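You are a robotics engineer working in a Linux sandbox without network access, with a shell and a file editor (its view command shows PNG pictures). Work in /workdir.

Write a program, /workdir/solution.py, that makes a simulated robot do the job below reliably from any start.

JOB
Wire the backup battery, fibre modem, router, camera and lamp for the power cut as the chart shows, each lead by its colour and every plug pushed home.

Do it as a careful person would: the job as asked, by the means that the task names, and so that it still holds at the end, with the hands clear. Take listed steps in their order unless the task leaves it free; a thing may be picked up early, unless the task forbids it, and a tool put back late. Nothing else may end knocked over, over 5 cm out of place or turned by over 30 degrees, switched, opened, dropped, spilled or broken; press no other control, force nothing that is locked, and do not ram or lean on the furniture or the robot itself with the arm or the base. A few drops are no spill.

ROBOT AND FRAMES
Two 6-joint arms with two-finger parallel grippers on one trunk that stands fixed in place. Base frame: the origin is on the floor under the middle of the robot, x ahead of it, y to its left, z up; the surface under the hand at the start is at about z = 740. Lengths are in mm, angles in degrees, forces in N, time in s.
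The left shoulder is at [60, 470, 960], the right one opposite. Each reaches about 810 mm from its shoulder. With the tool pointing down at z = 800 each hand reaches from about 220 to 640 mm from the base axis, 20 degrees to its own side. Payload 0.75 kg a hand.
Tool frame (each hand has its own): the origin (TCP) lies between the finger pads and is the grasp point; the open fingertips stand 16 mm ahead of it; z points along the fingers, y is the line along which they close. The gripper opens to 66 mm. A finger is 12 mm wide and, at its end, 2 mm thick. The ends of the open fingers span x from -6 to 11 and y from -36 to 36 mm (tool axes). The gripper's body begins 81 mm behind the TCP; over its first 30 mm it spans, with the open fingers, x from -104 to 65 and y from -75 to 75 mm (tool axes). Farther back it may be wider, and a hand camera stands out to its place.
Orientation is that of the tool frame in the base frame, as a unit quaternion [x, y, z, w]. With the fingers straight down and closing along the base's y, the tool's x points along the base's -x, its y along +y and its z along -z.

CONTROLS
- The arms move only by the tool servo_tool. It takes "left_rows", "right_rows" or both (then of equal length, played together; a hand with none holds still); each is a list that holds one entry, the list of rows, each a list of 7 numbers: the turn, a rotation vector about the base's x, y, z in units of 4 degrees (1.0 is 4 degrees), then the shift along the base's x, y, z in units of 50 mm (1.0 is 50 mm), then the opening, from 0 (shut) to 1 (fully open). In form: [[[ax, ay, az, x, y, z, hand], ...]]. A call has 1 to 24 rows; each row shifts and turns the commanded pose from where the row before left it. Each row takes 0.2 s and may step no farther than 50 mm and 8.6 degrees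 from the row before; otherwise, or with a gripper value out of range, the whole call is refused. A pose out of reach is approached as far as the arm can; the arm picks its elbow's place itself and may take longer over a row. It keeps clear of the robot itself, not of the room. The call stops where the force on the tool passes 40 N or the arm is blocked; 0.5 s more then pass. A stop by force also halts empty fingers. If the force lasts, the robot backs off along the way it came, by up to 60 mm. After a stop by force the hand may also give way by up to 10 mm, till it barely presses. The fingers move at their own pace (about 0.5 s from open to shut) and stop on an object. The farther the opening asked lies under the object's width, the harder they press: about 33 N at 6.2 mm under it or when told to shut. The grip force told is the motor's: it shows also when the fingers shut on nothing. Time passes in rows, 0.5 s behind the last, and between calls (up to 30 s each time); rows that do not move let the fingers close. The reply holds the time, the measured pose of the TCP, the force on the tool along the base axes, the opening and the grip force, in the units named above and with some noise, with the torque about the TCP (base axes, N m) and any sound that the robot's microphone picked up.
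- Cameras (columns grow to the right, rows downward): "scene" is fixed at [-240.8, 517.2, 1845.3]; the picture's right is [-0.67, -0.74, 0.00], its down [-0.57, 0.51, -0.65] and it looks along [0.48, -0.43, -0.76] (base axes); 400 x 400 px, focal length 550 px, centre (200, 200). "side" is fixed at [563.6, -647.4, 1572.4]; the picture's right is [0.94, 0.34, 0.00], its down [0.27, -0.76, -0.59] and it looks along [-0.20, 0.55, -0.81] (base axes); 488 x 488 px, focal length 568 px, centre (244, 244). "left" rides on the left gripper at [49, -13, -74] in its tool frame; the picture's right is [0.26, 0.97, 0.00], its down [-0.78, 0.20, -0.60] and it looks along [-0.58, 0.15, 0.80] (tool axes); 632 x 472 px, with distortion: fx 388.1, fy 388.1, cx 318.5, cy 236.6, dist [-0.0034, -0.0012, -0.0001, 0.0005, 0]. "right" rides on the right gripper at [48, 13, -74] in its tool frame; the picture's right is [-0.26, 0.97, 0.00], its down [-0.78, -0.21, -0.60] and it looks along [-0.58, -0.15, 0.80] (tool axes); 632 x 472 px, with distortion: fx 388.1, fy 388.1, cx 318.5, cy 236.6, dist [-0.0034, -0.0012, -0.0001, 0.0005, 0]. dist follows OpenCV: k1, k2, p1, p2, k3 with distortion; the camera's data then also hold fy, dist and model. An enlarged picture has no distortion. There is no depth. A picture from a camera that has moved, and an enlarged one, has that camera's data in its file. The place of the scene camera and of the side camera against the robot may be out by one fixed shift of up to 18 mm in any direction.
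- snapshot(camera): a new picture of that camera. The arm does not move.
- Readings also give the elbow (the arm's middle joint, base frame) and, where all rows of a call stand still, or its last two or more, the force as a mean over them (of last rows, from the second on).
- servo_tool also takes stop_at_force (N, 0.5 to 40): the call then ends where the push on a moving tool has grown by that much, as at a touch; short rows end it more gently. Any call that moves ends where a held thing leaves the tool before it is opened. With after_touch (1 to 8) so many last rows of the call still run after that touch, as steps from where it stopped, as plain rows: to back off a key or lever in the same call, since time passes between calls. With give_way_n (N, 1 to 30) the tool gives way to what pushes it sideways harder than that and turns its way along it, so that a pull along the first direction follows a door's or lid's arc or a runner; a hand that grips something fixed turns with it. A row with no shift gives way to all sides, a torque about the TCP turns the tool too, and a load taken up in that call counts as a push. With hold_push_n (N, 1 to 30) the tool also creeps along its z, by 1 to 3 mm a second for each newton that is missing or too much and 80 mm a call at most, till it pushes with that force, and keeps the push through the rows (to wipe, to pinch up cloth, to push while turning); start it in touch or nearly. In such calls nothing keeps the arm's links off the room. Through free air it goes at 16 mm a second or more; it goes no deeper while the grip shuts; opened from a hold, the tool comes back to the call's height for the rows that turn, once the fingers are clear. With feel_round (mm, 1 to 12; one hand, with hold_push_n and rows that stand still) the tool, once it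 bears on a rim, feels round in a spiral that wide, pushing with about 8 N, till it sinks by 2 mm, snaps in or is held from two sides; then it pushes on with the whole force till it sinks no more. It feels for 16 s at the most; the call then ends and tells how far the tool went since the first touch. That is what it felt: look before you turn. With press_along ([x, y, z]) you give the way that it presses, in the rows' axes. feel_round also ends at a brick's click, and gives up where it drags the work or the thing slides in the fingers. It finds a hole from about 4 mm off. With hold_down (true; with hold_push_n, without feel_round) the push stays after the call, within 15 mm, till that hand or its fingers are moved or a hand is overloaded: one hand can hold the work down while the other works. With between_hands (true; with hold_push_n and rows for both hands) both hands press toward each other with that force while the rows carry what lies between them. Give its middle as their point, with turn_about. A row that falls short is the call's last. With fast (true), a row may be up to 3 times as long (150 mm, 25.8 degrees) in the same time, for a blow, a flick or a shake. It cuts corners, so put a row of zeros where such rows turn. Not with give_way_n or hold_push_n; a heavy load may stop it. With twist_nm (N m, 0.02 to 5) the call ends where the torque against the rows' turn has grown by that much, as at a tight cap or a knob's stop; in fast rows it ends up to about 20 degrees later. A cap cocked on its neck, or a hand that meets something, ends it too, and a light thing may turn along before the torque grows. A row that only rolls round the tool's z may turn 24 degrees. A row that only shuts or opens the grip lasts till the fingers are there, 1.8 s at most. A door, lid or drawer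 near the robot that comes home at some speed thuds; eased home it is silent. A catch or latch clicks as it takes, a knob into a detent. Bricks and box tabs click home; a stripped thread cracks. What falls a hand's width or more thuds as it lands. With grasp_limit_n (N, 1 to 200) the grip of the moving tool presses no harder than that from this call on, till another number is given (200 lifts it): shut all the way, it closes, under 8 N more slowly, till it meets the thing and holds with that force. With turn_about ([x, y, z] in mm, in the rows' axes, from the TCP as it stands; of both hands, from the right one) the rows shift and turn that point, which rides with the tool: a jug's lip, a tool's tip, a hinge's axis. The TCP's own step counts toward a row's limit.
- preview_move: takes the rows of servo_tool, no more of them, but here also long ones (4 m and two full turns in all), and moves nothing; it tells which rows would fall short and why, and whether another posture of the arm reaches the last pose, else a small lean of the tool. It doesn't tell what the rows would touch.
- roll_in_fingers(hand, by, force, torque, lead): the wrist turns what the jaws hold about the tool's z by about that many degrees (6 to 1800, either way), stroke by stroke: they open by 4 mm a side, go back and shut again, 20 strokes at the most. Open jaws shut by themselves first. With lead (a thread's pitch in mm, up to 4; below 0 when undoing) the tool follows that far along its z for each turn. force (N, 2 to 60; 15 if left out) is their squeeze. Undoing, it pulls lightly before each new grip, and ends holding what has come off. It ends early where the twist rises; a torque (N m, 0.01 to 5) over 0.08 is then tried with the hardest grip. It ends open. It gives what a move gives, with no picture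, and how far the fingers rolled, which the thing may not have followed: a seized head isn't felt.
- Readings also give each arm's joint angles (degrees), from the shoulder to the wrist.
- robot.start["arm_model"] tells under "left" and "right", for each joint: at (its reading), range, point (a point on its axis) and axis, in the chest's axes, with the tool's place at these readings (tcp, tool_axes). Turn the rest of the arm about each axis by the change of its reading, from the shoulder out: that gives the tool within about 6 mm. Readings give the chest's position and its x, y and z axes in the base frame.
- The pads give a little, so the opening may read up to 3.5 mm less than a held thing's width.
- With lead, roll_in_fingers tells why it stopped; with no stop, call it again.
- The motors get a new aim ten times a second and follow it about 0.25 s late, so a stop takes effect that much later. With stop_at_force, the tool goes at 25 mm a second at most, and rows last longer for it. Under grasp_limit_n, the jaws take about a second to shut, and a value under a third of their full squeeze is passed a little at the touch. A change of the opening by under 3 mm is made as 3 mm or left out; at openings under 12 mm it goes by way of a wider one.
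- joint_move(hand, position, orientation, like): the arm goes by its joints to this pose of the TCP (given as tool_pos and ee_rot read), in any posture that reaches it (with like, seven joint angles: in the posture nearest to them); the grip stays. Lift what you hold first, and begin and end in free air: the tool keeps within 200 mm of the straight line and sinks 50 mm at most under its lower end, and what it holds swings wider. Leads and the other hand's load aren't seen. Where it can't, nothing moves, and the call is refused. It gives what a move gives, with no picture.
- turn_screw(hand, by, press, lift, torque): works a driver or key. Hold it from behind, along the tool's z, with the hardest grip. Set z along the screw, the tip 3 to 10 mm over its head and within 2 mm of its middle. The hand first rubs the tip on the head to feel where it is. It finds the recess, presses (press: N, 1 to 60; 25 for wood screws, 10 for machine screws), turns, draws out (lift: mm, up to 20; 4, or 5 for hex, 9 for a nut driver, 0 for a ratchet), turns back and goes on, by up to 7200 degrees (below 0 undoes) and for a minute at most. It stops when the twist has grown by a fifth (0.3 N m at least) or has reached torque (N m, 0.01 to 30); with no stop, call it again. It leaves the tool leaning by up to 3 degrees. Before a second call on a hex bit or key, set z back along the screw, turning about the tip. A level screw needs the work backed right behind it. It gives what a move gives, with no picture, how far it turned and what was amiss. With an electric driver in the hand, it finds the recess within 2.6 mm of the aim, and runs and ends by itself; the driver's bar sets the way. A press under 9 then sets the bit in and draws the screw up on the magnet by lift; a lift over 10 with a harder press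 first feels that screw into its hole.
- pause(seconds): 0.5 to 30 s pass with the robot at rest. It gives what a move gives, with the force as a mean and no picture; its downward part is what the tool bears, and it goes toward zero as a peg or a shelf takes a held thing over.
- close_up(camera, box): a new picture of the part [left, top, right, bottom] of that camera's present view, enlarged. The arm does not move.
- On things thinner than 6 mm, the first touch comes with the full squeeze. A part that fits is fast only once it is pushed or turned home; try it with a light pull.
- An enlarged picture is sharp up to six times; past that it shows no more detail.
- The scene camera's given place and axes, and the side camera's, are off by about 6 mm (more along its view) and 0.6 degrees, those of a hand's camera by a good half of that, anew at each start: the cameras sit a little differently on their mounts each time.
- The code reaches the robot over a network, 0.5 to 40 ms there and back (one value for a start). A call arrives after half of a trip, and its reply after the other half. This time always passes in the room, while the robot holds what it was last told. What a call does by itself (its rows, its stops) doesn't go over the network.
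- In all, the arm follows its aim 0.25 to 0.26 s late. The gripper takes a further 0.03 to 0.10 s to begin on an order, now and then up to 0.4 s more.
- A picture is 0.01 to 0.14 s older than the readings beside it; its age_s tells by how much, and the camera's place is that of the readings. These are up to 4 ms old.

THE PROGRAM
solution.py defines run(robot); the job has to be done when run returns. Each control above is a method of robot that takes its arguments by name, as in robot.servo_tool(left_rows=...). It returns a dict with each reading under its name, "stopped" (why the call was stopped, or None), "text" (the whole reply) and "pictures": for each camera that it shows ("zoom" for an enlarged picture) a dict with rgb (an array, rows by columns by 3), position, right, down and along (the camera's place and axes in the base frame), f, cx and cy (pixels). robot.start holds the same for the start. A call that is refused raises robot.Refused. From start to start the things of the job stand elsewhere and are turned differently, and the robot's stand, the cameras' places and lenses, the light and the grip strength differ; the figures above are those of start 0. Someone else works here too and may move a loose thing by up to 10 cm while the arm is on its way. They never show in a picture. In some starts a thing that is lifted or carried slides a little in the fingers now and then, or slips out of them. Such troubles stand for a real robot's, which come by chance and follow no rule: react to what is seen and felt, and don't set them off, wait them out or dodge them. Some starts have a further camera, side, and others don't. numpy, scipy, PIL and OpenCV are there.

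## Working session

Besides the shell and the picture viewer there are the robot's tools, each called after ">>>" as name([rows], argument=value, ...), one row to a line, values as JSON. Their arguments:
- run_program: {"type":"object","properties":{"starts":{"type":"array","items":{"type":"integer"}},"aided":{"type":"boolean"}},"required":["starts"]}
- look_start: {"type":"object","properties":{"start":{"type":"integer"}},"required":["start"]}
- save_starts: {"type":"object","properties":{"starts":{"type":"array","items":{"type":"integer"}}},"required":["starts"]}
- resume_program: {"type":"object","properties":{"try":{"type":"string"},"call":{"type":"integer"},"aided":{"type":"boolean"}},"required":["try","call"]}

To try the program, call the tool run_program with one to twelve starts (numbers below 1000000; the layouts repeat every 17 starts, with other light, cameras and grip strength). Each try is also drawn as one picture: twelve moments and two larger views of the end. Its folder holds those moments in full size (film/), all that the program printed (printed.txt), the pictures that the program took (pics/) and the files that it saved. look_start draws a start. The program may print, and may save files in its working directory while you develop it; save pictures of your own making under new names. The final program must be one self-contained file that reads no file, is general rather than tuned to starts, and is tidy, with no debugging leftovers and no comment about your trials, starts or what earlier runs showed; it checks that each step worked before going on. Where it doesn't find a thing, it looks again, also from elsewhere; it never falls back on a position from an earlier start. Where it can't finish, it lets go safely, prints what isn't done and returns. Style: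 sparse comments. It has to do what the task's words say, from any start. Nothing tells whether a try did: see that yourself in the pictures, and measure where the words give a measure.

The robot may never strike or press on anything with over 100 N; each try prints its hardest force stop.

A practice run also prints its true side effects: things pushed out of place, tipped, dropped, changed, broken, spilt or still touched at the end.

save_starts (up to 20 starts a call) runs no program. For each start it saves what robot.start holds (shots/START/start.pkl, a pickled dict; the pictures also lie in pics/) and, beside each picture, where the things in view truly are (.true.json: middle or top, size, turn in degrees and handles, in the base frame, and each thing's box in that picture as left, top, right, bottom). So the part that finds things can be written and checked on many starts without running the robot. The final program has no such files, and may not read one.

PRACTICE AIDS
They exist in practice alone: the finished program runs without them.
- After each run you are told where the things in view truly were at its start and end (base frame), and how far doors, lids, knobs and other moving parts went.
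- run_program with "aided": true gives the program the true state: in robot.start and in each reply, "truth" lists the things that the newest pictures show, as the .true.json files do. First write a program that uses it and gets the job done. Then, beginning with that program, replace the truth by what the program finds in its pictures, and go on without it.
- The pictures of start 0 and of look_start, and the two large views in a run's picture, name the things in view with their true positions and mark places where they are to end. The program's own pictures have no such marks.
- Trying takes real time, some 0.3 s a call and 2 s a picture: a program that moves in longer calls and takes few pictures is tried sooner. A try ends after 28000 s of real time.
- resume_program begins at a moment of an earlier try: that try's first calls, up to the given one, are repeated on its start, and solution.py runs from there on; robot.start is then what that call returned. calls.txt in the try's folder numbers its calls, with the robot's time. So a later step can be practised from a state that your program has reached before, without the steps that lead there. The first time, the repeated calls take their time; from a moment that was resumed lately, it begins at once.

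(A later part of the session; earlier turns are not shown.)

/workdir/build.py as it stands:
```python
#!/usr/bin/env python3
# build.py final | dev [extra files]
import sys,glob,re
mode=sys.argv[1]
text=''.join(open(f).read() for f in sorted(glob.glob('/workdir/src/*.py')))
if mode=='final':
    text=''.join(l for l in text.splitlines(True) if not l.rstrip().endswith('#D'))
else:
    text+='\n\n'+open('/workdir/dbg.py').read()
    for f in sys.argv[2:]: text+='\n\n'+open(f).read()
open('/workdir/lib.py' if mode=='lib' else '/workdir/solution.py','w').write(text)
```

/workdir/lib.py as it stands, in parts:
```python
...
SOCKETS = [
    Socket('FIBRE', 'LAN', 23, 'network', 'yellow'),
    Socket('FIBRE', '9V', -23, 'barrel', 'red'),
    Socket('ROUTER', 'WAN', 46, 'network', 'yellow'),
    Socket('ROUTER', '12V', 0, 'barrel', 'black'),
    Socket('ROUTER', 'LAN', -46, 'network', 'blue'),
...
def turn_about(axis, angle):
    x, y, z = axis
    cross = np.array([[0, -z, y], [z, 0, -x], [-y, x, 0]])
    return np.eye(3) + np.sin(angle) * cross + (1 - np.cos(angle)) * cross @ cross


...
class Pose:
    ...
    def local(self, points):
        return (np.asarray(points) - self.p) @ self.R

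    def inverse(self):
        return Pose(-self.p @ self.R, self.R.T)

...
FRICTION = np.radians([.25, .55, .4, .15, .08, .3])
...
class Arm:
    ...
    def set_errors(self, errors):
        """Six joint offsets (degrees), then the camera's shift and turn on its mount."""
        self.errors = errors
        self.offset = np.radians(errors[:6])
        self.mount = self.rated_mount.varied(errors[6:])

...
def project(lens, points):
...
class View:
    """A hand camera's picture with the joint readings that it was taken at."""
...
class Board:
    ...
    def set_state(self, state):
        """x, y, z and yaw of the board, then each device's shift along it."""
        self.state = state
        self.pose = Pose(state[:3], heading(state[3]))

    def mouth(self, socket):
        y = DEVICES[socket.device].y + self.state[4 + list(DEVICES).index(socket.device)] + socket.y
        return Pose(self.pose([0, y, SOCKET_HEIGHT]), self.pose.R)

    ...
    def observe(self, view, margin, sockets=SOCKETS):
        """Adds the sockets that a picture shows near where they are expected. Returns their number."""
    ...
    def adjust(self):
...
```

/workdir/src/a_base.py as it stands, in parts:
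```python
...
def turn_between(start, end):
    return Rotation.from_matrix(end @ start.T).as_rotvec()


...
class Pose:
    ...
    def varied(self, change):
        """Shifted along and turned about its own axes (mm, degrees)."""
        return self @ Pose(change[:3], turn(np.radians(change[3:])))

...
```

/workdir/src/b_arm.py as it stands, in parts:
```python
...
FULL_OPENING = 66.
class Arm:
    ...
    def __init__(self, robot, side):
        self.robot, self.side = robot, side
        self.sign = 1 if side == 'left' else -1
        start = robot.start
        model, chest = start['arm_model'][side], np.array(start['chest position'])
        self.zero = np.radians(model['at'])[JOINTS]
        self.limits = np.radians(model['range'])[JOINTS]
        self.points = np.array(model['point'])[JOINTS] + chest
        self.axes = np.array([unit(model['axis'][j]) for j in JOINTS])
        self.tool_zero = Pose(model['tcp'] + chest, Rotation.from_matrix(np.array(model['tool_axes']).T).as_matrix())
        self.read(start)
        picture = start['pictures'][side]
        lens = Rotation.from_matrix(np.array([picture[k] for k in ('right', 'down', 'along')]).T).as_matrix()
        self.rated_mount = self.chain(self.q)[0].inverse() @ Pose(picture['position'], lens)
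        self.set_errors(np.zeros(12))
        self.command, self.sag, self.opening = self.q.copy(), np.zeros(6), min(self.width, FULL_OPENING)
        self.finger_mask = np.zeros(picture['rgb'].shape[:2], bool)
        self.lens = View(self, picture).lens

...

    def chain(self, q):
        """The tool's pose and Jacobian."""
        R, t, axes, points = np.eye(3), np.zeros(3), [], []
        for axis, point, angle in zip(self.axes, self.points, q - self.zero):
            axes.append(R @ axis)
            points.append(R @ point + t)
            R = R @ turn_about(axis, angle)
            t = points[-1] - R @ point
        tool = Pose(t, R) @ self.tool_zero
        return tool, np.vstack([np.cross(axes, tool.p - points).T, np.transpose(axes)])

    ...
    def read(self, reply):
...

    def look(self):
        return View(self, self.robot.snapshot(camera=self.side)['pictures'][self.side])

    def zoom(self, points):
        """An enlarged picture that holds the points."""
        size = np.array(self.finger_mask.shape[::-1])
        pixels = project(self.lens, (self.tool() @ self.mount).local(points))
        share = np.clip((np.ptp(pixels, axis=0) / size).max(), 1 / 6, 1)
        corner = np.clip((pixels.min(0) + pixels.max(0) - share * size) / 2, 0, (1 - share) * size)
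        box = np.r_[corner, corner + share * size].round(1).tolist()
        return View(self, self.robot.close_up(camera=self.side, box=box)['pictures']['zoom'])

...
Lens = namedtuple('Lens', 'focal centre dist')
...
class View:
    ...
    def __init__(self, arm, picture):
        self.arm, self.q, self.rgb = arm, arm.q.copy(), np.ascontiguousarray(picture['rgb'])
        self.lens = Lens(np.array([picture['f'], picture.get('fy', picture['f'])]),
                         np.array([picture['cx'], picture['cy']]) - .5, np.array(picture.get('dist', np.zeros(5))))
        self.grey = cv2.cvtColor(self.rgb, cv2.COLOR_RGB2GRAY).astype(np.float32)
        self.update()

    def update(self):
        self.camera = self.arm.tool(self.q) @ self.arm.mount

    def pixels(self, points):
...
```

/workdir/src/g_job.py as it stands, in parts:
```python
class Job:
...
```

>>> run_program(starts=[0,3,13,16])

```text
start 0: the program ran to its end; ended at 155 s after 278 calls; force stops 0; side effects: none; picture: runs/010_start0/film.png
truly, at the start (base frame, mm): yellow lead middle [422.0, 44.0, 743.0]; yellow plug middle [397.0, 228.0, 746.0], turned 7.0 degrees; yellow plug middle [463.0, -135.0, 746.0], turned -160.0 degrees; white lead middle [426.0, -112.0, 743.0]; white plug middle [401.0, 89.0, 745.0], turned 8.0 degrees; white plug middle [454.0, -309.0, 744.0], turned -171.0 degrees; black lead middle [361.0, -13.0, 743.0]; black plug middle [346.0, 189.0, 746.0], turned 4.0 degrees; black plug middle [372.0, -216.0, 746.0], turned -176.0 degrees; green lead middle [321.0, -222.0, 743.0]; green plug middle [322.0, 4.0, 745.0], turned 0.0 degrees; green plug middle [318.0, -447.0, 744.0], turned 180.0 degrees; red lead middle [286.0, 9.0, 743.0]; red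 plug middle [280.0, 257.0, 746.0], turned 1.0 degrees; red plug middle [269.0, -238.0, 746.0], turned 169.0 degrees; blue lead middle [299.0, -136.0, 743.0]
truly, at the end (base frame, mm): yellow lead middle [422.0, 44.0, 743.0]; yellow plug middle [397.0, 228.0, 746.0], turned 7.0 degrees; yellow plug middle [463.0, -135.0, 746.0], turned -160.0 degrees; white lead middle [426.0, -112.0, 743.0]; white plug middle [401.0, 89.0, 745.0], turned 8.0 degrees; white plug middle [454.0, -309.0, 744.0], turned -171.0 degrees; black lead middle [361.0, -13.0, 743.0]; black plug middle [346.0, 189.0, 746.0], turned 4.0 degrees; black plug middle [372.0, -216.0, 746.0], turned -176.0 degrees; green lead middle [321.0, -222.0, 743.0]; green plug middle [322.0, 4.0, 745.0], turned 0.0 degrees; green plug middle [318.0, -447.0, 744.0], turned 180.0 degrees; red lead middle [286.0, 9.0, 743.0]; red plug middle [280.0, 257.0, 746.0], turned 1.0 degrees; red plug middle [269.0, -238.0, 746.0], turned 169.0 degrees; blue lead middle [299.0, -136.0, 743.0]
e reaches th
250 80 0 700 240 : the arm would meet the robot's body; short by 58.0 mm and 15.0 degrees; no clear posture reaches t
250 80 0 757 240 : the arm would meet the robot's body; short by 3.0 mm and 1.0 degrees; no clear posture reaches the
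250 80 0 810 220 : the arm would meet the robot's body; short by 10.0 mm and 4.0 degrees; no clear posture reaches th
250 -90 25 700 240 : the arm would meet the robot's body; short by 64.0 mm and 19.0 degrees; no clear posture reaches t
250 -90 25 757 240 : the arm would meet the robot's body; short by 12.0 mm and 4.0 degrees; no clear posture reaches th
250 -90 25 810 220 : the arm would meet the robot's body; short by 12.0 mm and 5.0 degrees; no clear posture reaches th
250 0 25 700 260 : the arm would meet the robot's body; short by 65.0 mm and 5.0 degrees; no clear posture reaches th
250 0 25 757 260 : the arm would meet the robot's body; short by 28.0 mm and 2.0 degrees; no clear posture reaches th
250 0 25 810 200 : the arm would meet the robot's body; short by 7.0 mm and 1.0 degrees; no clear posture reaches the
400 0 0 700 240 : the arm would meet the robot's body; short by 25.0 mm and 0.0 degrees; no clear posture reaches th
400 0 0 757 220 : the arm would meet the robot's body; short by 4.0 mm and 0.0 degrees; no clear posture reaches the
400 0 0 810 180 : the arm would meet the robot's body; short by 25.0 mm and 0.0 degrees; no clear posture reaches th
400 80 0 700 240 : the arm would meet the robot's body; short by 57.0 mm and 15.0 degrees; no clear posture reaches t
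400 80 0 757 240 : the arm would meet the robot's body; short by 3.0 mm and 1.0 degrees; no clear posture reaches the
400 80 0 810 220 : the arm would meet the robot's body; short by 9.0 mm and 4.0 degrees; no clear posture reaches the
400 -90 25 700 240 : the arm would meet the robot's body; short by 63.0 mm and 19.0 degrees; no clear posture reaches t
400 -90 25 757 240 : the arm would meet the robot's body; short by 18.0 mm and 7.0 degrees; no clear posture reaches th
400 -90 25 810 220 : the arm would meet the robot's body; short by 20.0 mm and 9.0 degrees; no clear posture reaches th
400 0 25 700 300 : the arm can't take that pose from this posture; short by 82.0 mm and 6.0 degrees; another posture 
400 0 25 757 300 : the arm can't take that pose from this posture; short by 32.0 mm and 3.0 degrees; another posture 
400 0 25 810 220 : the arm would meet the robot's body; short by 15.0 mm and 2.0 degrees; no clear posture reaches th

start 3: the program ran to its end; ended at 150 s after 66 calls; force stops 0; side effects: none; picture: runs/010_start3/film.png
truly, at the start (base frame, mm): yellow lead middle [515.0, 51.0, 743.0]; yellow plug middle [509.0, 236.0, 746.0], turned 2.0 degrees; yellow plug middle [518.0, -134.0, 746.0], turned 179.0 degrees; white lead middle [427.0, -144.0, 743.0]; white plug middle [443.0, 58.0, 745.0], turned -5.0 degrees; white plug middle [409.0, -343.0, 744.0], turned 175.0 degrees; black lead middle [493.0, -72.0, 743.0]; black plug middle [503.0, 131.0, 746.0], turned -5.0 degrees; black plug middle [467.0, -273.0, 746.0], turned 168.0 degrees; green lead middle [438.0, -229.0, 743.0]; green plug middle [466.0, -5.0, 745.0], turned -5.0 degrees; green plug middle [389.0, -448.0, 744.0], turned 164.0 degrees; red lead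 middle [406.0, -10.0, 743.0]; red plug middle [417.0, 238.0, 746.0], turned -3.0 degrees; red plug middle [394.0, -259.0, 746.0], turned 177.0 degrees; blue lead middle [296.0, -68.0, 743.0]
truly, at the end (base frame, mm): yellow lead middle [515.0, 51.0, 743.0]; yellow plug middle [509.0, 236.0, 746.0], turned 2.0 degrees; yellow plug middle [518.0, -134.0, 746.0], turned 179.0 degrees; white lead middle [427.0, -144.0, 743.0]; white plug middle [443.0, 58.0, 745.0], turned -5.0 degrees; white plug middle [409.0, -343.0, 744.0], turned 175.0 degrees; black lead middle [493.0, -72.0, 743.0]; black plug middle [503.0, 131.0, 746.0], turned -5.0 degrees; black plug middle [467.0, -273.0, 746.0], turned 168.0 degrees; green lead middle [438.0, -229.0, 743.0]; green plug middle [466.0, -5.0, 745.0], turned -5.0 degrees; green plug middle [389.0, -448.0, 744.0], turned 164.0 degrees; red lead middle [406.0, -10.0, 743.0]; red plug middle [417.0, 238.0, 746.0], turned -3.0 degrees; red plug middle [394.0, -259.0, 746.0], turned 177.0 degrees; blue lead middle [296.0, -68.0, 743.0]
2   1.6 ] [ 22.41  14.79 129.56  69.16  24.02 -77.89]
rms 0.2504681104257063 62 [556.8  -76.56 740.46   1.59  -0.04  -0.     0.04   0.     0.  ]
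find right BACKUP 0.7618730068206787 [ 547.85 -184.19  761.92] -9.0
right 3 [ 1.16 -0.41 -0.3  -1.01 -1.92 -7.36 -1.26  0.02 -1.33  0.08  0.08 -0.1 ] [546.21 -85.99 740.43   0.49] [37.3  29.12 96.13 -8.19 46.72 27.7 ]
right 6 [ 1.14 -0.3   0.05 -1.06 -2.41 -7.34 -0.24  2.83 -2.26  0.13 -0.   -0.16] [546.87 -85.19 740.47   0.56] [ 37.66  10.91 123.77 -40.86  47.4   27.45]
right 5 [ 0.87  0.24 -0.22 -0.95 -2.57 -7.24  0.67  2.45 -7.46  0.06 -0.17 -0.29] [544.8  -87.09 740.55   0.35] [ 33.89  20.97 118.4   -7.66  18.66  -0.5 ]
right 3 [ 0.87 -0.18  0.15 -0.99 -2.61 -7.33 -0.63  1.33 -6.81 -0.03 -0.13 -0.26] [544.06 -88.7  741.54   0.32] [ 18.9    5.61 125.54  21.22  26.16  53.59]
right 3 [ 0.87 -0.19  0.14 -0.96 -2.55 -7.38 -0.83  1.26 -6.62 -0.07 -0.08 -0.22] [544.05 -88.73 741.48   0.33] [ 13.79  25.53 107.42  43.05  47.88 -26.96]
right 4 [ 0.86 -0.22  0.18 -0.99 -2.52 -7.39 -1.02  1.57 -6.7  -0.02 -0.   -0.16] [543.96 -88.92 741.45   0.32] [ -7.35  14.61 121.46  40.45  50.97 -62.39]
right 5 [ 0.88 -0.17  0.12 -0.97 -2.52 -7.38 -0.93  1.52 -6.57 -0.02 -0.03 -0.18] [544.24 -88.63 741.21   0.35] [  1.75   7.2  134.25  33.98  21.81 -70.41]
right 4 [ 0.86 -0.19  0.15 -0.96 -2.54 -7.41 -0.84  1.35 -6.55 -0.06 -0.06 -0.2 ] [544.22 -88.69 741.2    0.35] [ 28.    17.63 127.5   85.5   27.2  -54.09]
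right 6 [ 0.86 -0.21  0.17 -0.94 -2.56 -7.43 -1.08  1.19 -6.68 -0.06 -0.05 -0.2 ] [544.05 -88.91 741.23   0.34] [ 47.36  23.32  99.35 -23.08  32.93 121.6 ]
right 2 [ 0.86 -0.22  0.19 -0.93 -2.56 -7.44 -1.13  1.14 -6.59 -0.06 -0.05 -0.19] [544.03 -88.94 741.27   0.34] [ 33.59  12.64 131.86 -55.79  24.64 106.8 ]
right 6 [ 0.85 -0.22  0.17 -0.93 -2.55 -7.45 -1.01  1.09 -6.64 -0.09 -0.07 -0.21] [544.12 -88.95 741.31   0.36] [ 65.12  43.86  83.8  -59.92  38.26 149.32]
right 3 [ 0.85 -0.24  0.18 -0.92 -2.55 -7.45 -1.    1.02 -6.61 -0.1  -0.07 -0.21] [544.09 -88.93 741.4    0.35] [52.98 40.56 67.26 -3.64 60.61 63.84]
right 5 [ 0.85 -0.21  0.15 -0.93 -2.55 -7.45 -0.97  1.02 -6.59 -0.08 -0.07 -0.21] [544.22 -88.84 741.22   0.37] [ 53.61  50.36  52.12 -21.59  87.93  13.44]
right 5 [ 0.85 -0.19  0.12 -0.93 -2.55 -7.46 -0.95  1.04 -6.56 -0.08 -0.09 -0.22] [544.38 -88.77 741.23   0.39] [ 60.31  58.43  48.73 -34.43  81.63 118.97]
rms 0.269569782393065 127 [544.38 -88.77 741.23   0.39   0.     0.08  -0.36  -0.12   0.4 ]
time 139.22001671791077

start 13: the program ran to its end; ended at 150 s after 69 calls; force stops 0; side effects: none; picture: runs/010_start13/film.png
truly, at the start (base frame, mm): yellow lead middle [444.0, -15.0, 743.0]; yellow plug middle [452.0, 169.0, 746.0], turned -5.0 degrees; yellow plug middle [456.0, -199.0, 746.0], turned -171.0 degrees; white lead middle [441.0, -231.0, 743.0]; white plug middle [467.0, -31.0, 745.0], turned -10.0 degrees; white plug middle [423.0, -430.0, 744.0], turned 177.0 degrees; black lead middle [396.0, -130.0, 743.0]; black plug middle [340.0, 65.0, 746.0], turned 16.0 degrees; black plug middle [449.0, -327.0, 746.0], turned -165.0 degrees; green lead middle [330.0, -331.0, 743.0]; green plug middle [338.0, -105.0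, 745.0], turned -2.0 degrees; green plug middle [321.0, -555.0, 744.0], turned -178.0 degrees; red lead middle [264.0, -85.0, 743.0]; red plug middle [238.0, 163.0, 746.0], turned 4.0 degrees; red plug middle [291.0, -332.0, 746.0], turned -174.0 degrees; blue lead middle [295.0, -199.0, 743.0]
truly, at the end (base frame, mm): yellow lead middle [444.0, -15.0, 743.0]; yellow plug middle [452.0, 169.0, 746.0], turned -5.0 degrees; yellow plug middle [456.0, -199.0, 746.0], turned -171.0 degrees; white lead middle [441.0, -231.0, 743.0]; white plug middle [467.0, -31.0, 745.0], turned -10.0 degrees; white plug middle [423.0, -430.0, 744.0], turned 177.0 degrees; black lead middle [396.0, -130.0, 743.0]; black plug middle [340.0, 65.0, 746.0], turned 16.0 degrees; black plug middle [449.0, -327.0, 746.0], turned -165.0 degrees; green lead middle [330.0, -331.0, 743.0]; green plug middle [338.0, -105.0, 745.0], turned -2.0 degrees; green plug middle [321.0, -555.0, 744.0], turned -178.0 degrees; red lead middle [264.0, -85.0, 743.0]; red plug middle [238.0, 163.0, 746.0], turned 4.0 degrees; red plug middle [291.0, -332.0, 746.0], turned -174.0 degrees; blue lead middle [295.0, -199.0, 743.0]
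.  ]
find right ROUTER 0.5686885714530945 [ 496.16 -166.64  768.41] 0.0
find right ROUTER 0.8008884787559509 [479.1    8.35 778.98] 0.0
right 2 [ 0.39  0.05 -0.27 -1.35 -0.19  0.41  0.13 -0.64  0.72 -0.01  0.    0.01] [ 491.07 -141.76  739.78    0.12] [ 34.15  16.75 111.43   3.03  42.51  38.7 ]
right 3 [ 0.67  0.26 -0.48 -1.33 -0.03  0.64 -0.37  1.68  1.49  0.01 -0.04 -0.01] [ 491.74 -141.28  739.77    0.18] [ 31.34   9.4  134.07 -35.13  21.63  27.12]
right 3 [ 0.68  0.3  -0.4  -1.41 -0.16  0.75 -0.93  1.43  0.65  0.   -0.04 -0.01] [ 490.81 -141.93  739.76    0.09] [ 57.36  19.85 120.89 -49.25  28.5   73.85]
right 4 [ 0.66  0.45 -0.56 -1.4  -0.09  0.8  -0.56  1.74  0.12  0.   -0.04 -0.01] [ 491.33 -141.51  739.75    0.14] [ 32.91   9.81 135.31 -61.14  19.15 128.44]
right 6 [ 0.69  0.24 -0.41 -1.44 -0.16  0.81 -0.52  1.43  1.16  0.13 -0.07 -0.03] [ 491.27 -141.2   739.54    0.13] [ 67.92  33.89 102.59 -70.28  33.37 155.53]
right 2 [ 0.69  0.26 -0.42 -1.44 -0.15  0.82 -0.55  1.29  1.17  0.09 -0.05 -0.02] [ 491.22 -141.2   739.52    0.13] [ 53.33  35.32  87.72 -20.49  42.57  88.73]
right 6 [ 0.67  0.27 -0.39 -1.46 -0.11  0.83 -0.94  1.78  0.44  0.1   0.05  0.06] [ 490.64 -141.74  740.06    0.07] [ 61.73  43.51  77.77 -34.33  68.58 119.21]
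right 4 [ 0.68  0.23 -0.36 -1.45 -0.08  0.83 -1.04  2.08  0.25  0.13  0.05  0.06] [ 490.42 -141.99  740.44    0.04] [ 56.41  46.93  63.47 -21.22  87.1   30.11]
right 5 [ 0.68  0.21 -0.34 -1.44 -0.09  0.82 -1.    2.03  0.25  0.14  0.04  0.05] [ 490.36 -142.02  740.32    0.04] [ 62.06  29.07  98.1  -36.45  64.5   32.15]
right 3 [ 0.67  0.22 -0.34 -1.43 -0.09  0.81 -1.01  2.15  0.25  0.16  0.04  0.05] [ 490.39 -142.11  740.32    0.05] [ 15.76   2.33 124.72 -17.29  53.79 -11.23]
right 3 [ 0.67  0.25 -0.37 -1.46 -0.07  0.83 -1.1   2.3   0.07  0.17  0.06  0.07] [ 490.41 -142.14  740.38    0.05] [ 20.97  20.58 115.74  44.61  40.45 -25.57]
right 3 [ 0.67  0.25 -0.37 -1.47 -0.07  0.84 -1.05  2.36  0.08  0.18  0.05  0.06] [ 490.45 -142.14  740.42    0.05] [-13.19   6.29 128.45  36.15  55.47 -60.82]
right 3 [ 0.67  0.25 -0.37 -1.47 -0.07  0.84 -1.06  2.42  0.06  0.19  0.05  0.06] [ 490.46 -142.19  740.47    0.06] [ 11.6   -3.64 137.31  33.82  23.14  25.85]
right 3 [ 0.67  0.25 -0.39 -1.47 -0.06  0.81 -1.11  2.44  0.03  0.19  0.06  0.07] [ 490.54 -142.19  740.56    0.07] [ 34.34  11.86 137.61 108.56  15.19 -82.03]
rms 0.2256598963755999 113 [ 490.53 -142.18  740.56    0.06   -0.42   -0.26   -0.37    0.2     0.84]
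time 144.3010230064392

start 16: the program ran to its end; ended at 149 s after 65 calls; force stops 0; side effects: none; picture: runs/010_start16/film.png
truly, at the start (base frame, mm): yellow lead middle [495.0, 21.0, 743.0]; yellow plug middle [487.0, 206.0, 746.0], turned 1.0 degrees; yellow plug middle [503.0, -164.0, 746.0], turned -177.0 degrees; white lead middle [465.0, -277.0, 744.0]; white plug middle [518.0, -83.0, 746.0], turned -23.0 degrees; white plug middle [426.0, -473.0, 744.0], turned 170.0 degrees; black lead middle [478.0, -93.0, 745.0]; black plug middle [532.0, 102.0, 746.0], turned -9.0 degrees; black plug middle [417.0, -286.0, 746.0], turned 169.0 degrees; green lead middle [367.0, -266.0, 743.0]; green plug middle [379.0, -40.0, 745.0], turned -3.0 degrees; green plug middle [352.0, -490.0, 744.0], turned 177.0 degrees; red lead middle [460.0, -84.0, 743.0]; red plug middle [457.0, 164.0, 746.0], turned 0.0 degrees; red plug middle [465.0, -332.0, 746.0], turned -172.0 degrees; blue lead middle [346.0, -124.0, 743.0]
truly, at the end (base frame, mm): yellow lead middle [495.0, 21.0, 743.0]; yellow plug middle [487.0, 206.0, 746.0], turned 1.0 degrees; yellow plug middle [503.0, -164.0, 746.0], turned -177.0 degrees; white lead middle [465.0, -277.0, 744.0]; white plug middle [518.0, -83.0, 746.0], turned -23.0 degrees; white plug middle [426.0, -473.0, 744.0], turned 170.0 degrees; black lead middle [478.0, -93.0, 745.0]; black plug middle [532.0, 102.0, 746.0], turned -9.0 degrees; black plug middle [417.0, -286.0, 746.0], turned 169.0 degrees; green lead middle [367.0, -266.0, 743.0]; green plug middle [379.0, -40.0, 745.0], turned -3.0 degrees; green plug middle [352.0, -490.0, 744.0], turned 177.0 degrees; red lead middle [460.0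, -84.0, 743.0]; red plug middle [457.0, 164.0, 746.0], turned 0.0 degrees; red plug middle [465.0, -332.0, 746.0], turned -172.0 degrees; blue lead middle [346.0, -124.0, 743.0]
1  61.9   19.49 -66.01]
rms 0.3551450752117837 65 [543.97 -83.23 742.2    0.81   0.03  -0.07   0.04   0.     0.  ]
find right BACKUP 0.7072684168815613 [ 532.58 -134.14  762.54] 9.0
right 3 [ 1.14 -0.26 -0.8  -3.02  2.13  1.34  4.75  1.6  -0.59 -0.19  0.04  0.04] [538.3  -88.14 742.18   0.23] [40.91 29.96 95.65 -7.98 45.16 25.2 ]
right 5 [ 1.03  0.68 -0.9  -2.82  1.26  1.93  3.69  2.63 -8.06 -0.61 -0.34 -0.23] [535.31 -90.87 742.28  -0.06] [43.62 30.45 97.14 18.04 17.45 56.74]
right 6 [  0.91   0.77  -0.69  -2.76   1.12   2.01   3.54   2.07 -11.29  -0.75  -0.3   -0.19] [532.98 -92.73 742.28  -0.3 ] [ 46.74  23.59  99.17 -15.27  30.59 105.83]
right 3 [  0.91   0.61  -0.51  -2.89   1.04   2.08   3.75   2.04 -11.25  -0.73  -0.31  -0.21] [533.14 -92.93 742.76  -0.26] [ 33.23  12.26 131.28 -52.7   20.66  95.3 ]
right 6 [  0.98   0.5   -0.31  -2.97   0.93   2.12   3.73   2.17 -10.58  -0.7   -0.28  -0.18] [533.07 -92.83 742.34  -0.26] [ 37.63  11.45 122.37 -36.49  44.65  14.95]
right 4 [ 1.16  0.33 -0.14 -3.28  0.71  2.39  4.3   2.52 -7.64 -0.45 -0.38 -0.25] [534.41 -91.25 741.34  -0.12] [ 33.78  20.63 117.47  -3.6   16.24 -11.88]
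right 3 [ 1.08  0.03  0.03 -3.25  0.87  2.2   3.3   2.4  -7.92 -0.48 -0.26 -0.16] [534.18 -92.81 742.65  -0.09] [ 18.91   6.9  123.97  22.64  23.    44.52]
right 2 [ 1.08 -0.01  0.11 -3.21  0.89  2.14  3.08  2.26 -7.55 -0.49 -0.21 -0.12] [533.98 -93.07 742.11  -0.08] [  5.12  13.93 113.29   4.42  46.09 -42.98]
right 5 [ 1.09 -0.02  0.11 -3.23  0.88  2.18  3.3   2.35 -7.33 -0.46 -0.25 -0.15] [534.16 -92.98 742.08  -0.06] [  2.76   7.8  133.26  34.31  18.9  -77.8 ]
right 4 [ 1.12 -0.03  0.29 -3.29  0.78  2.34  3.15  2.15 -7.21 -0.49 -0.18 -0.1 ] [533.31 -93.31 741.36  -0.14] [ 28.42  25.01 113.54  64.69  25.24 -43.27]
right 2 [ 1.14  0.    0.28 -3.27  0.78  2.35  3.21  2.18 -7.26 -0.49 -0.18 -0.1 ] [533.23 -93.22 741.17  -0.15] [53.2  41.68 65.62 -5.63 58.61 57.32]
right 6 [ 1.12  0.17  0.13 -3.31  0.79  2.35  3.25  2.25 -7.18 -0.4  -0.18 -0.1 ] [533.87 -92.85 740.16  -0.05] [ 53.52  51.25  49.43 -18.66  84.92   1.95]
right 6 [ 1.13  0.16  0.14 -3.31  0.78  2.34  3.39  1.83 -6.93 -0.49 -0.22 -0.13] [533.95 -92.77 740.04  -0.04] [ 59.8   59.42  45.98 -31.55  79.45 107.85]
right 6 [ 1.17  0.22  0.18 -3.33  0.7   2.39  3.25  1.94 -6.55 -0.41 -0.19 -0.11] [533.76 -92.64 738.98  -0.03] [ 64.57  42.99  82.1  -56.03  34.87 136.95]
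rms 0.5027907743758645 130 [533.76 -92.64 738.97  -0.03   0.53   0.32  -0.66  -0.63   0.45]
time 142.76671767234802
```

```bash
cd /workdir && grep -E "^(0|100|250|400) " runs/010_start0/printed.txt | cut -c1-110 | sed 's/the arm would meet the robot.s//; s/no clear.*//' | awk '{printf "%s | ", $0; if (NR%2==0) print ""}' | cut -c1-200
cat > off.py <<'E'
from lib import *
import lib
class FR:
    def __init__(s,st): s.start=st
def load_cal(run):
    L=pickle.load(open(f'runs/{run}/log.pkl','rb')); C=pickle.load(open(f'runs/{run}/cal.pkl','rb'))
    job=Job(FR(L['start'])); job.board.set_state(C['state'])
    for a,e in zip(job.arms,C['errors']): a.set_errors(e)
    V=[]
    for side,q,rgb,lens in C['views']:
        a=job.arms[side=='right']; a.q=q
        V.append(View(a,dict(rgb=rgb,f=lens[0][0],cx=lens[1][0]+.5,cy=lens[1][1]+.5,dist=lens[2])))
    return job,V,L
E
./build.py lib; cat > t2.py <<'E'
from off import *
out={}
for s in (0,3,13,16):
    job,V,L=load_cal(f'010_start{s}'); b=job.board
    for v in V: b.observe(v,4)
    data=[]
    for v in V:
        S=[(SOCKETS.index(so),px) for w,so,px in b.sightings if w is v]
        if not S: continue
        m=[m for m in L['log'] if m[2]==v.arm.side and np.allclose(m[4],v.q)][-1]
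        data.append((v.arm.side,v.q,m[3]-m[4],np.array([i for i,_ in S]),np.array([p for _,p in S])))
    out[s]=(L['start'],b.state,[a.errors for a in job.arms],data)
pickle.dump(out,open('sight.pkl','wb'))
E
python3 t2.py; cat > t3.py <<'E'
from off import *
D=pickle.load(open('sight.pkl','rb'))
def grav(a,q):
    # gravity torques of point masses at elbow, wrist and hand
    R,t,ax,pt=np.eye(3),np.zeros(3),[],[]
    for axis,point,angle in zip(a.axes,a.points,q-a.zero):
        ax.append(R@axis); pt.append(R@point+t); R=R@turn_about(axis,angle); t=pt[-1]-R@point
    tool=Pose(t,R)@a.tool_zero
    M=[(.8,(pt[1]+pt[2])/2,2),(.8,(pt[2]+pt[4])/2,3),(.85,tool([-8,0,-110]),6)]
    return np.array([sum(m*np.cross((c-pt[j])/1000,[0,0,-9.8])@ax[j] for m,c,k in M if j<k) for j in range(6)])
for s,(st,state,errs,data) in D.items():
    job=Job(FR(st)); b=job.board; A={a.side:k for k,a in enumerate(job.arms)}
    G=[grav(job.arms[A[d[0]]],d[1]) for d in data]
    feats={'none':lambda d,g:[], 'grav':lambda d,g:[g], 'sgrav':lambda d,g:[np.tanh(g/.05)],'gain':lambda d,g:[d[1]-1],'sin':lambda d,g:[np.sin(d[1]),np.cos(d[1])],'lead':lambda d,g:[np.clip(d[2]/FRICTION,-1,1)],
      'grav+sgrav':lambda d,g:[g,np.tanh(g/.05)],'grav+gain':lambda d,g:[g,d[1]-1],'grav+lead':lambda d,g:[g,np.clip(d[2]/FRICTION,-1,1)]}
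    for name,f in feats.items():
        F=[np.array(f(d,g)).reshape(-1,6) for d,g in zip(data,G)]; n=len(F[0])
        spread=np.r_[np.tile([3.]*6+[6.]*3+[.4]*3,2),[1e4,1e4,3,1e4],[1.]*5,[.5]*(12*n)]; usual=np.zeros(len(spread)); usual[26]=740
        def res(x):
            for k,a in enumerate(job.arms): a.set_errors(x[12*k:12*k+12])
            b.set_state(x[24:33]); M=np.array([b.mouth(so).p for so in SOCKETS]); X=x[33:].reshape(2,n,6); r=[]
            for d,ff in zip(data,F):
                k=A[d[0]]; a=job.arms[k]; cam=a.tool(d[1]+np.radians((X[k]*ff).sum(0)))@a.mount
                r.append((project(a.lens,cam.local(M[d[3]]))-d[4]).ravel()/.25)
            return np.r_[np.concatenate(r),(x-usual)/spread]
        fit=least_squares(res,np.r_[errs[0],errs[1],state,np.zeros(12*n)],method='lm',xtol=1e-4,ftol=1e-4)
        r=fit.fun[:-len(spread)]*.25; side=np.concatenate([[A[d[0]]]*(2*len(d[3])) for d in data])
        print(s,name,'rms %.3f %.3f'%(np.sqrt(np.mean(r[side==0]**2)),np.sqrt(np.mean(r[side==1]**2))),fit.x[24:28],fit.x[33:] if n==1 else '')
E
python3 t3.py
```

```text
0 0 0 700 240 :  body; short by 8.0 mm and 0.0 degrees;  | 0 0 0 757 220 :  body; short by 6.0 mm and 0.0 degrees;  | 
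0 0 0 810 180 :  body; short by 26.0 mm and 0.0 degrees;  | 0 80 0 700 240 :  body; short by 84.0 mm and 15.0 degrees;  | 
0 80 0 757 240 :  body; short by 5.0 mm and 1.0 degrees;  | 0 80 0 810 220 :  body; short by 17.0 mm and 4.0 degrees;  | 
0 -90 25 700 240 :  body; short by 92.0 mm and 19.0 degrees;  | 0 -90 25 757 240 :  body; short by 19.0 mm and 4.0 degrees;  | 
0 -90 25 810 220 :  body; short by 22.0 mm and 5.0 degrees;  | 0 0 25 700 260 :  body; short by 82.0 mm and 5.0 degrees;  | 
0 0 25 757 260 :  body; short by 41.0 mm and 2.0 degrees;  | 0 0 25 810 200 :  body; short by 5.0 mm and 0.0 degrees;  | 
100 0 0 700 240 :  body; short by 18.0 mm and 0.0 degrees;  | 100 0 0 757 220 :  body; short by 4.0 mm and 0.0 degrees;  | 
100 0 0 810 180 :  body; short by 27.0 mm and 0.0 degrees;  | 100 80 0 700 240 :  body; short by 71.0 mm and 15.0 degrees;  | 
100 80 0 757 240 :  body; short by 4.0 mm and 1.0 degrees;  | 100 80 0 810 220 :  body; short by 14.0 mm and 4.0 degrees;  | 
100 -90 25 700 240 :  body; short by 79.0 mm and 19.0 degrees;  | 100 -90 25 757 240 :  body; short by 15.0 mm and 4.0 degrees;  | 
100 -90 25 810 220 :  body; short by 18.0 mm and 5.0 degrees;  | 100 0 25 700 260 :  body; short by 78.0 mm and 5.0 degrees;  | 
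100 0 25 757 260 :  body; short by 36.0 mm and 3.0 degrees;  | 100 0 25 810 200 :  body; short by 8.0 mm and 1.0 degrees;  | 
250 0 0 700 240 :  body; short by 25.0 mm and 0.0 degrees;  | 250 0 0 757 220 :  body; short by 4.0 mm and 0.0 degrees;  | 
250 0 0 810 180 :  body; short by 22.0 mm and 0.0 degrees;  | 250 80 0 700 240 :  body; short by 58.0 mm and 15.0 degrees;  | 
250 80 0 757 240 :  body; short by 3.0 mm and 1.0 degrees;  | 250 80 0 810 220 :  body; short by 10.0 mm and 4.0 degrees;  | 
250 -90 25 700 240 :  body; short by 64.0 mm and 19.0 degrees;  | 250 -90 25 757 240 :  body; short by 12.0 mm and 4.0 degrees;  | 
250 -90 25 810 220 :  body; short by 12.0 mm and 5.0 degrees;  | 250 0 25 700 260 :  body; short by 65.0 mm and 5.0 degrees;  | 
250 0 25 757 260 :  body; short by 28.0 mm and 2.0 degrees;  | 250 0 25 810 200 :  body; short by 7.0 mm and 1.0 degrees;  | 
400 0 0 700 240 :  body; short by 25.0 mm and 0.0 degrees;  | 400 0 0 757 220 :  body; short by 4.0 mm and 0.0 degrees;  | 
400 0 0 810 180 :  body; short by 25.0 mm and 0.0 degrees;  | 400 80 0 700 240 :  body; short by 57.0 mm and 15.0 degrees;  | 
400 80 0 757 240 :  body; short by 3.0 mm and 1.0 degrees;  | 400 80 0 810 220 :  body; short by 9.0 mm and 4.0 degrees;  | 
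400 -90 25 700 240 :  body; short by 63.0 mm and 19.0 degrees;  | 400 -90 25 757 240 :  body; short by 18.0 mm and 7.0 degrees;  | 
400 -90 25 810 220 :  body; short by 20.0 mm and 9.0 degrees;  | 400 0 25 700 300 : the arm can't take that pose from this posture; short by 82.0 mm and 6.0 degrees; another p | 
400 0 25 757 300 : the arm can't take that pose from this posture; short by 32.0 mm and 3.0 degrees; another p | 400 0 25 810 220 :  body; short by 15.0 mm and 2.0 degrees;  | 
0 none rms 0.302 0.277 [488.18 -42.18 740.86   0.32] 
0 grav rms 0.225 0.260 [488.29 -41.64 740.87   0.36] [ 0.   -0.    0.01 -0.22 -0.21  0.03  0.   -0.01 -0.   -0.1   0.04 -0.48]
0 sgrav rms 0.250 0.264 [488.08 -41.99 741.21   0.36] [ 0.   -0.    0.01 -0.07 -0.04 -0.02  0.    0.   -0.01 -0.01 -0.   -0.05]
0 gain rms 0.204 0.258 [489.02 -41.29 739.28   0.4 ] [-0.1   0.1   0.18  0.1   0.14 -0.01 -0.07 -0.15 -0.03  0.01 -0.14 -0.02]
0 sin rms 0.171 0.231 [488.98 -41.43 738.83   0.36] 
0 lead rms 0.266 0.265 [488.32 -42.39 740.78   0.31] [-0.02 -0.01  0.    0.05  0.    0.02  0.    0.   -0.   -0.01 -0.01 -0.02]
0 grav+sgrav rms 0.209 0.250 [488.21 -41.66 740.96   0.36] 
0 grav+gain rms 0.177 0.233 [489.35 -41.73 739.51   0.35] 
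0 grav+lead rms 0.191 0.237 [488.54 -41.84 741.3    0.34] 
3 none rms 0.298 0.257 [544.37 -88.78 741.26   0.39] 
3 grav rms 0.279 0.221 [544.45 -88.8  739.55   0.4 ] [ 0.   -0.02  0.03  0.23  0.09 -0.33  0.   -0.01 -0.03  0.13  0.03  0.02]
3 sgrav rms 0.294 0.231 [544.18 -89.   741.57   0.37] [ 0.    0.01 -0.02  0.01 -0.   -0.07  0.   -0.01  0.    0.01 -0.03 -0.04]
3 gain rms 0.243 0.218 [545.2  -88.47 739.19   0.43] [-0.03 -0.24 -0.13 -0.08 -0.14  0.02 -0.11 -0.07  0.04  0.01 -0.03  0.  ]
3 sin rms 0.196 0.201 [545.38 -88.9  738.44   0.42] 
3 lead rms 0.275 0.233 [544.22 -88.65 740.92   0.41] [ 0.   -0.01 -0.01 -0.01 -0.02 -0.04 -0.   -0.   -0.01  0.04 -0.    0.03]
3 grav+sgrav rms 0.275 0.200 [544.41 -88.99 739.71   0.39] 
3 grav+gain rms 0.240 0.186 [545.05 -88.97 738.95   0.4 ] 
3 grav+lead rms 0.253 0.213 [544.39 -88.68 738.92   0.42] 
13 none rms 0.262 0.192 [ 490.51 -142.18  740.57    0.06] 
13 grav rms 0.199 0.192 [ 490.58 -142.31  740.75    0.02] [ 0.   -0.01  0.02 -0.28  0.    0.    0.    0.   -0.01  0.04  0.01 -0.04]
13 sgrav rms 0.230 0.183 [ 490.41 -142.19  740.61    0.05] [ 0.   -0.    0.01 -0.07 -0.    0.01  0.    0.01 -0.01  0.03 -0.    0.02]
13 gain rms 0.173 0.170 [ 490.62 -142.61  740.25    0.02] [-0.04 -0.05 -0.    0.15 -0.02  0.01  0.07  0.1   0.04 -0.03 -0.02 -0.01]
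13 sin rms 0.163 0.145 [ 490.62 -142.49  740.33    0.02] 
13 lead rms 0.239 0.175 [ 490.42 -142.12  740.41    0.06] [-0.02  0.01 -0.    0.   -0.   -0.02 -0.01  0.   -0.01 -0.02 -0.02 -0.02]
13 grav+sgrav rms 0.189 0.145 [ 490.55 -142.28  740.77    0.03] 
13 grav+gain rms 0.159 0.138 [ 491.19 -142.22  740.4     0.04] 
13 grav+lead rms 0.178 0.172 [ 490.58 -142.27  740.16    0.03] 
16 none rms 0.552 0.587 [533.63 -92.64 738.83  -0.05] 
16 grav rms 0.383 0.402 [533.46 -93.75 736.85   0.03] [ 0.   -0.11  0.17  0.77 -0.11  0.45  0.    0.01 -0.01 -0.18 -0.15 -0.92]
16 sgrav rms 0.529 0.514 [533.39 -93.08 738.45  -0.04] [ 0.   -0.    0.    0.12  0.04  0.13  0.    0.01  0.01 -0.05 -0.04 -0.14]
16 gain rms 0.423 0.389 [533.67 -94.72 737.13  -0.07] [-0.06 -0.34  0.09 -0.14  0.06  0.03  0.04  0.14  0.12 -0.02  0.18 -0.04]
16 sin rms 0.322 0.300 [534.5  -94.23 736.44  -0.11] 
16 lead rms 0.475 0.500 [533.39 -93.14 739.08  -0.09] [ 0.   -0.06  0.06 -0.06 -0.04 -0.05  0.03 -0.02 -0.    0.07  0.07  0.11]
16 grav+sgrav rms 0.357 0.378 [533.58 -94.21 736.74   0.01] 
16 grav+gain rms 0.316 0.324 [535.84 -95.47 735.64  -0.1 ] 
16 grav+lead rms 0.356 0.336 [533.45 -94.28 736.54  -0.03] 
```

```bash
cd /workdir && cat > t4.py <<'E'
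from off import *
for s in (0,16):
    job,V,L=load_cal(f'010_start{s}'); E=[]
    for n,name,kw,r in L['record']:
        if name=='servo_tool':
            for a in job.arms: a.read(r)
        if name=='snapshot':
            a=job.arms[kw['camera']=='right']; p=r['pictures'][a.side]; c=a.chain(a.q)[0]@a.rated_mount
            R=Rotation.from_matrix(np.array([p[k] for k in('right','down','along')]).T).as_matrix()
            E.append(np.r_[p['position']-c.p,np.degrees(turn_between(c.R,R))*10,p['age_s']])
    print(np.array(E)[:30:2]); print(np.std(E,0))
D=pickle.load(open('sight.pkl','rb'))
for s,(st,state,errs,data) in D.items():
    job=Job(FR(st)); b=job.board; A={a.side:k for k,a in enumerate(job.arms)}
    # free camera per picture: the floor of the residual
    b.set_state(state); M=np.array([b.mouth(so).p for so in SOCKETS]); r=[];X=[]
    for d in data:
        a=job.arms[A[d[0]]]; a.set_errors(errs[A[d[0]]]); cam=a.tool(d[1])@a.mount
        if len(d[3])<5: continue
        f=least_squares(lambda x:np.r_[(project(a.lens,cam.varied(x).local(M[d[3]]))-d[4]).ravel()/.1,x/[1,1,1,.2,.2,.2]],np.zeros(6))
        r+=list(f.fun[:-6]*.1); X.append(f.x)
    print(s,'free',np.sqrt(np.mean(np.square(r))),np.std(X,0))
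    spread=np.r_[np.tile([3.]*6+[6.]*3+[.4]*3,2),[1e4,1e4,3,1e4],[1.]*5,[5.]*8]; usual=np.zeros(len(spread)); usual[26]=740
    def res(x):
        for k,a in enumerate(job.arms): a.set_errors(x[12*k:12*k+12])
        b.set_state(x[24:33]); M=np.array([b.mouth(so).p for so in SOCKETS]); X=x[33:].reshape(2,4); r=[]
        for d in data:
            k=A[d[0]]; a=job.arms[k]; cam=a.tool(d[1])@a.mount
            r.append((project(Lens(a.lens.focal+X[k,0],a.lens.centre+X[k,1:3],a.lens.dist+[X[k,3]/300,0,0,0,0]),cam.local(M[d[3]]))-d[4]).ravel()/.25)
        return np.r_[np.concatenate(r),(x-usual)/spread]
    fit=least_squares(res,np.r_[errs[0],errs[1],state,np.zeros(8)],method='lm',xtol=1e-4,ftol=1e-4)
    r=fit.fun[:-len(spread)]*.25; print('  intr',np.sqrt(np.mean(r**2)),fit.x[33:])
E
python3 t4.py
```

```text
[[ 0.7   0.05 -0.28 -0.24  0.3   0.25  0.03]
 [ 0.96 -0.07 -0.2   0.16 -0.27 -0.52  0.05]
 [ 0.61 -0.72 -0.49 -0.06 -0.05 -0.55  0.05]
 [ 0.26 -0.89 -0.49 -0.47 -0.01 -0.17  0.04]
 [ 0.49 -0.88 -0.7  -0.97 -0.03  0.74  0.03]
 [ 0.57 -1.16 -0.4  -0.58 -0.25  0.57  0.04]
 [ 0.24  0.13  0.14  0.05 -0.08  0.3   0.05]
 [ 0.95 -0.02  0.2   0.14 -0.73  0.6   0.05]
 [-0.08 -0.19 -0.01  1.01 -0.41 -0.07  0.04]
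 [ 0.01  0.02 -0.07  0.59 -0.51 -0.24  0.04]
 [ 0.07 -0.05  0.22  0.33 -0.33 -0.33  0.04]
 [-0.3  -0.05 -0.02 -0.36 -1.62  0.77  0.04]
 [-0.19 -0.14  0.12  0.54 -0.58  0.21  0.05]
 [-0.36 -0.21 -0.06 -0.2  -0.85  0.28  0.06]
 [-0.09 -0.44  0.35  0.62  0.07  0.46  0.03]]
[0.51 0.35 0.29 0.45 0.52 0.42 0.01]
[[ 0.11 -0.57  0.31  0.44  0.34  0.08  0.03]
 [-0.09 -0.72  0.07  0.17  0.06  0.49  0.04]
 [-0.18  0.7   0.37 -0.48 -0.31 -0.74  0.04]
 [-0.17  0.94  0.82 -0.89 -0.04 -0.2   0.03]
 [-0.08 -0.64  0.52  0.16  0.02  0.83  0.03]
 [ 0.01 -0.94  0.61  0.54 -0.08  0.17  0.03]
 [ 0.07 -0.78  0.69  0.61  0.8  -0.14  0.02]
 [-0.02 -0.9   0.87  0.62  0.21  0.25  0.04]
 [ 0.21  0.12  0.12 -0.23 -0.04 -0.13  0.05]
 [-0.3  -0.18  0.03 -0.08 -0.69  0.92  0.04]
 [ 0.23 -0.08  0.09 -0.21 -0.75  0.1   0.03]
 [-0.46 -0.04 -0.11  0.19 -0.42  1.    0.04]
 [ 0.29  0.02 -0.14 -0.21 -0.39  0.04  0.02]
 [ 0.   -0.08 -0.21 -0.24  0.11  0.32  0.04]
 [-0.44  0.12  0.02 -0.37 -0.43  0.13  0.04]]
[0.22 0.55 0.34 0.4  0.37 0.46 0.01]
0 free 0.05083200472571724 [0.28 0.35 0.3  0.08 0.06 0.05]
  intr 0.2750178636125127 [-0.59  0.24 -1.33  1.24  0.14 -1.4   2.11  0.31]
3 free 0.07579030726190511 [0.6  0.4  0.29 0.07 0.12 0.05]
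  intr 0.2673025035779325 [ 1.51 -0.24  1.3   1.74 -1.63 -0.79 -0.23  1.68]
13 free 0.04589451398480433 [0.22 0.13 0.2  0.03 0.04 0.04]
  intr 0.22574816923296 [ 0.88 -0.64  0.32  0.28 -0.15 -0.16  0.79  0.08]
16 free 0.13198579549059103 [0.75 0.73 0.39 0.15 0.15 0.08]
  intr 0.5327933300774977 [-1.43 -0.41  2.46 -0.98 -6.62 -3.11 -2.61  3.26]
```

```bash
cd /workdir && python3 - <<'E'
s=open('src/b_arm.py').read()
old=s[s.index("        picture = start['pictures'][side]"):s.index("    def chain(")]
new='''        view = self.view(start['pictures'][side])
        self.lens, self.finger_mask = view.lens, np.zeros(view.grey.shape, bool)
        self.command, self.sag, self.opening = self.q.copy(), np.zeros(6), min(self.width, FULL_OPENING)

    def set_errors(self, errors):
        """Six joint offsets (degrees), then the camera's shift and turn on its mount."""
        self.errors, self.offset = errors, np.radians(errors[:6])

    @property
    def mount(self):
        return self.rated_mount.varied(self.errors[6:])

'''
s=s.replace(old,new)
s=s.replace("        self.read(start)\n        view","        self.read(start)\n        self.set_errors(np.zeros(12))\n        view")
s=s.replace('''    def look(self):
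        return View(self, self.robot.snapshot(camera=self.side)['pictures'][self.side])
''','''    def view(self, picture):
        view = View(self, picture)
        self.rated_mount = view.rated_mount
        return view

    def look(self):
        return self.view(self.robot.snapshot(camera=self.side)['pictures'][self.side])
''')
s=s.replace("return View(self, self.robot.close_up(","return self.view(self.robot.close_up(")
s=s.replace('''        self.update()

    def update(self):
        self.camera = self.arm.tool(self.q) @ self.arm.mount
''','''        axes = Rotation.from_matrix(np.transpose([picture[name] for name in ('right', 'down', 'along')])).as_matrix()
        self.rated_mount = arm.chain(self.q)[0].inverse() @ Pose(picture['position'], axes)
        self.call = getattr(arm.robot, 'calls', 0)  #D
        self.update()

    def update(self):
        self.tool = self.arm.tool(self.q)
        self.camera = self.tool @ self.rated_mount.varied(self.arm.errors[6:])
''')
open('src/b_arm.py','w').write(s)
open('off.py','w').write('''from lib import *
import lib
class FR:
    def __init__(s,st): s.start=st
def load(run,cal=True):
    """job and all views of a run by call number"""
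    L=pickle.load(open(f'runs/{run}/log.pkl','rb')); job=Job(FR(L['start']))
    if cal:
        C=pickle.load(open(f'runs/{run}/cal.pkl','rb')); job.board.set_state(C['state'])
        for a,e in zip(job.arms,C['errors']): a.set_errors(e)
    V={}
    for n,name,kw,r in L['record']:
        if 'left_tool_pos' in r:
            for a in job.arms: a.read(r)
        if name in('snapshot','close_up') and kw['camera'] in('left','right'):
            a=job.arms[kw['camera']=='right']; key='zoom' if name=='close_up' else a.side
            p=dict(r['pictures'][key]); p['rgb']=cv2.imread(f'runs/{run}/pics/{n:03d}_{key}.png')[...,::-1]
            V[n]=a.view(p); V[n].call=n; V[n].width=a.width; V[n].truth=r.get('truth')
    return job,V,L
''')
E
./build.py lib; cat > t2.py <<'E'
from off import *
for s in (0,3,13,16):
    job,V,L=load(f'010_start{s}'); b=job.board
    for v in V.values(): b.observe(v,4)
    b.adjust(); f=b.fit
    print(s,'rms',np.sqrt(np.mean(f.fun[:-33]**2))*.5,len(b.sightings),b.state)
    C=np.linalg.inv(f.jac.T@f.jac)
    print(f.x[:12],np.sqrt(np.diag(C))[:12]); print(f.x[12:24],np.sqrt(np.diag(C))[12:24])
    pickle.dump(dict(state=b.state,errors=[a.errors for a in job.arms]),open(f'runs/010_start{s}/cal.pkl','wb'))
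    ims=[]
    for a in job.arms:
        G=np.array([v.grey for v in V.values() if v.arm is a]); 
        im=np.sort(G,0)[-3]; im=cv2.cvtColor(im.astype('u1'),cv2.COLOR_GRAY2BGR)
        for y in(-33,33):
            for x in(-4,6):
                u=project(a.lens,a.mount.local([x,y,16.])); cv2.circle(im,tuple((u*8).astype(int)),12,(0,0,255),-1,cv2.LINE_AA,3)
        ims.append(im[::-1,::-1][150:420])
    cv2.imwrite(f'/tmp/m{s}.png',np.hstack(ims))
cv2.imwrite('v/a.png',np.vstack([cv2.imread(f'/tmp/m{s}.png') for s in(0,3,13,16)]))
E
python3 t2.py
```

```text
[ WARN:0@0.341] global loadsave.cpp:275 findDecoder imread_('runs/010_start0/pics/003_left.png'): can't open/read file: check file path/integrity
Traceback (most recent call last):
  File "/workdir/t2.py", line 3, in <module>
    job,V,L=load(f'010_start{s}'); b=job.board
            ~~~~^^^^^^^^^^^^^^^^^
  File "/workdir/off.py", line 17, in load
    p=dict(r['pictures'][key]); p['rgb']=cv2.imread(f'runs/{run}/pics/{n:03d}_{key}.png')[...,::-1]
                                         ~~~~~~~~~~~~~~~~~~~~~~~~~~~~~~~~~~~~~~~~~~~~~~~~^^^^^^^^^^
TypeError: 'NoneType' object is not subscriptable
```

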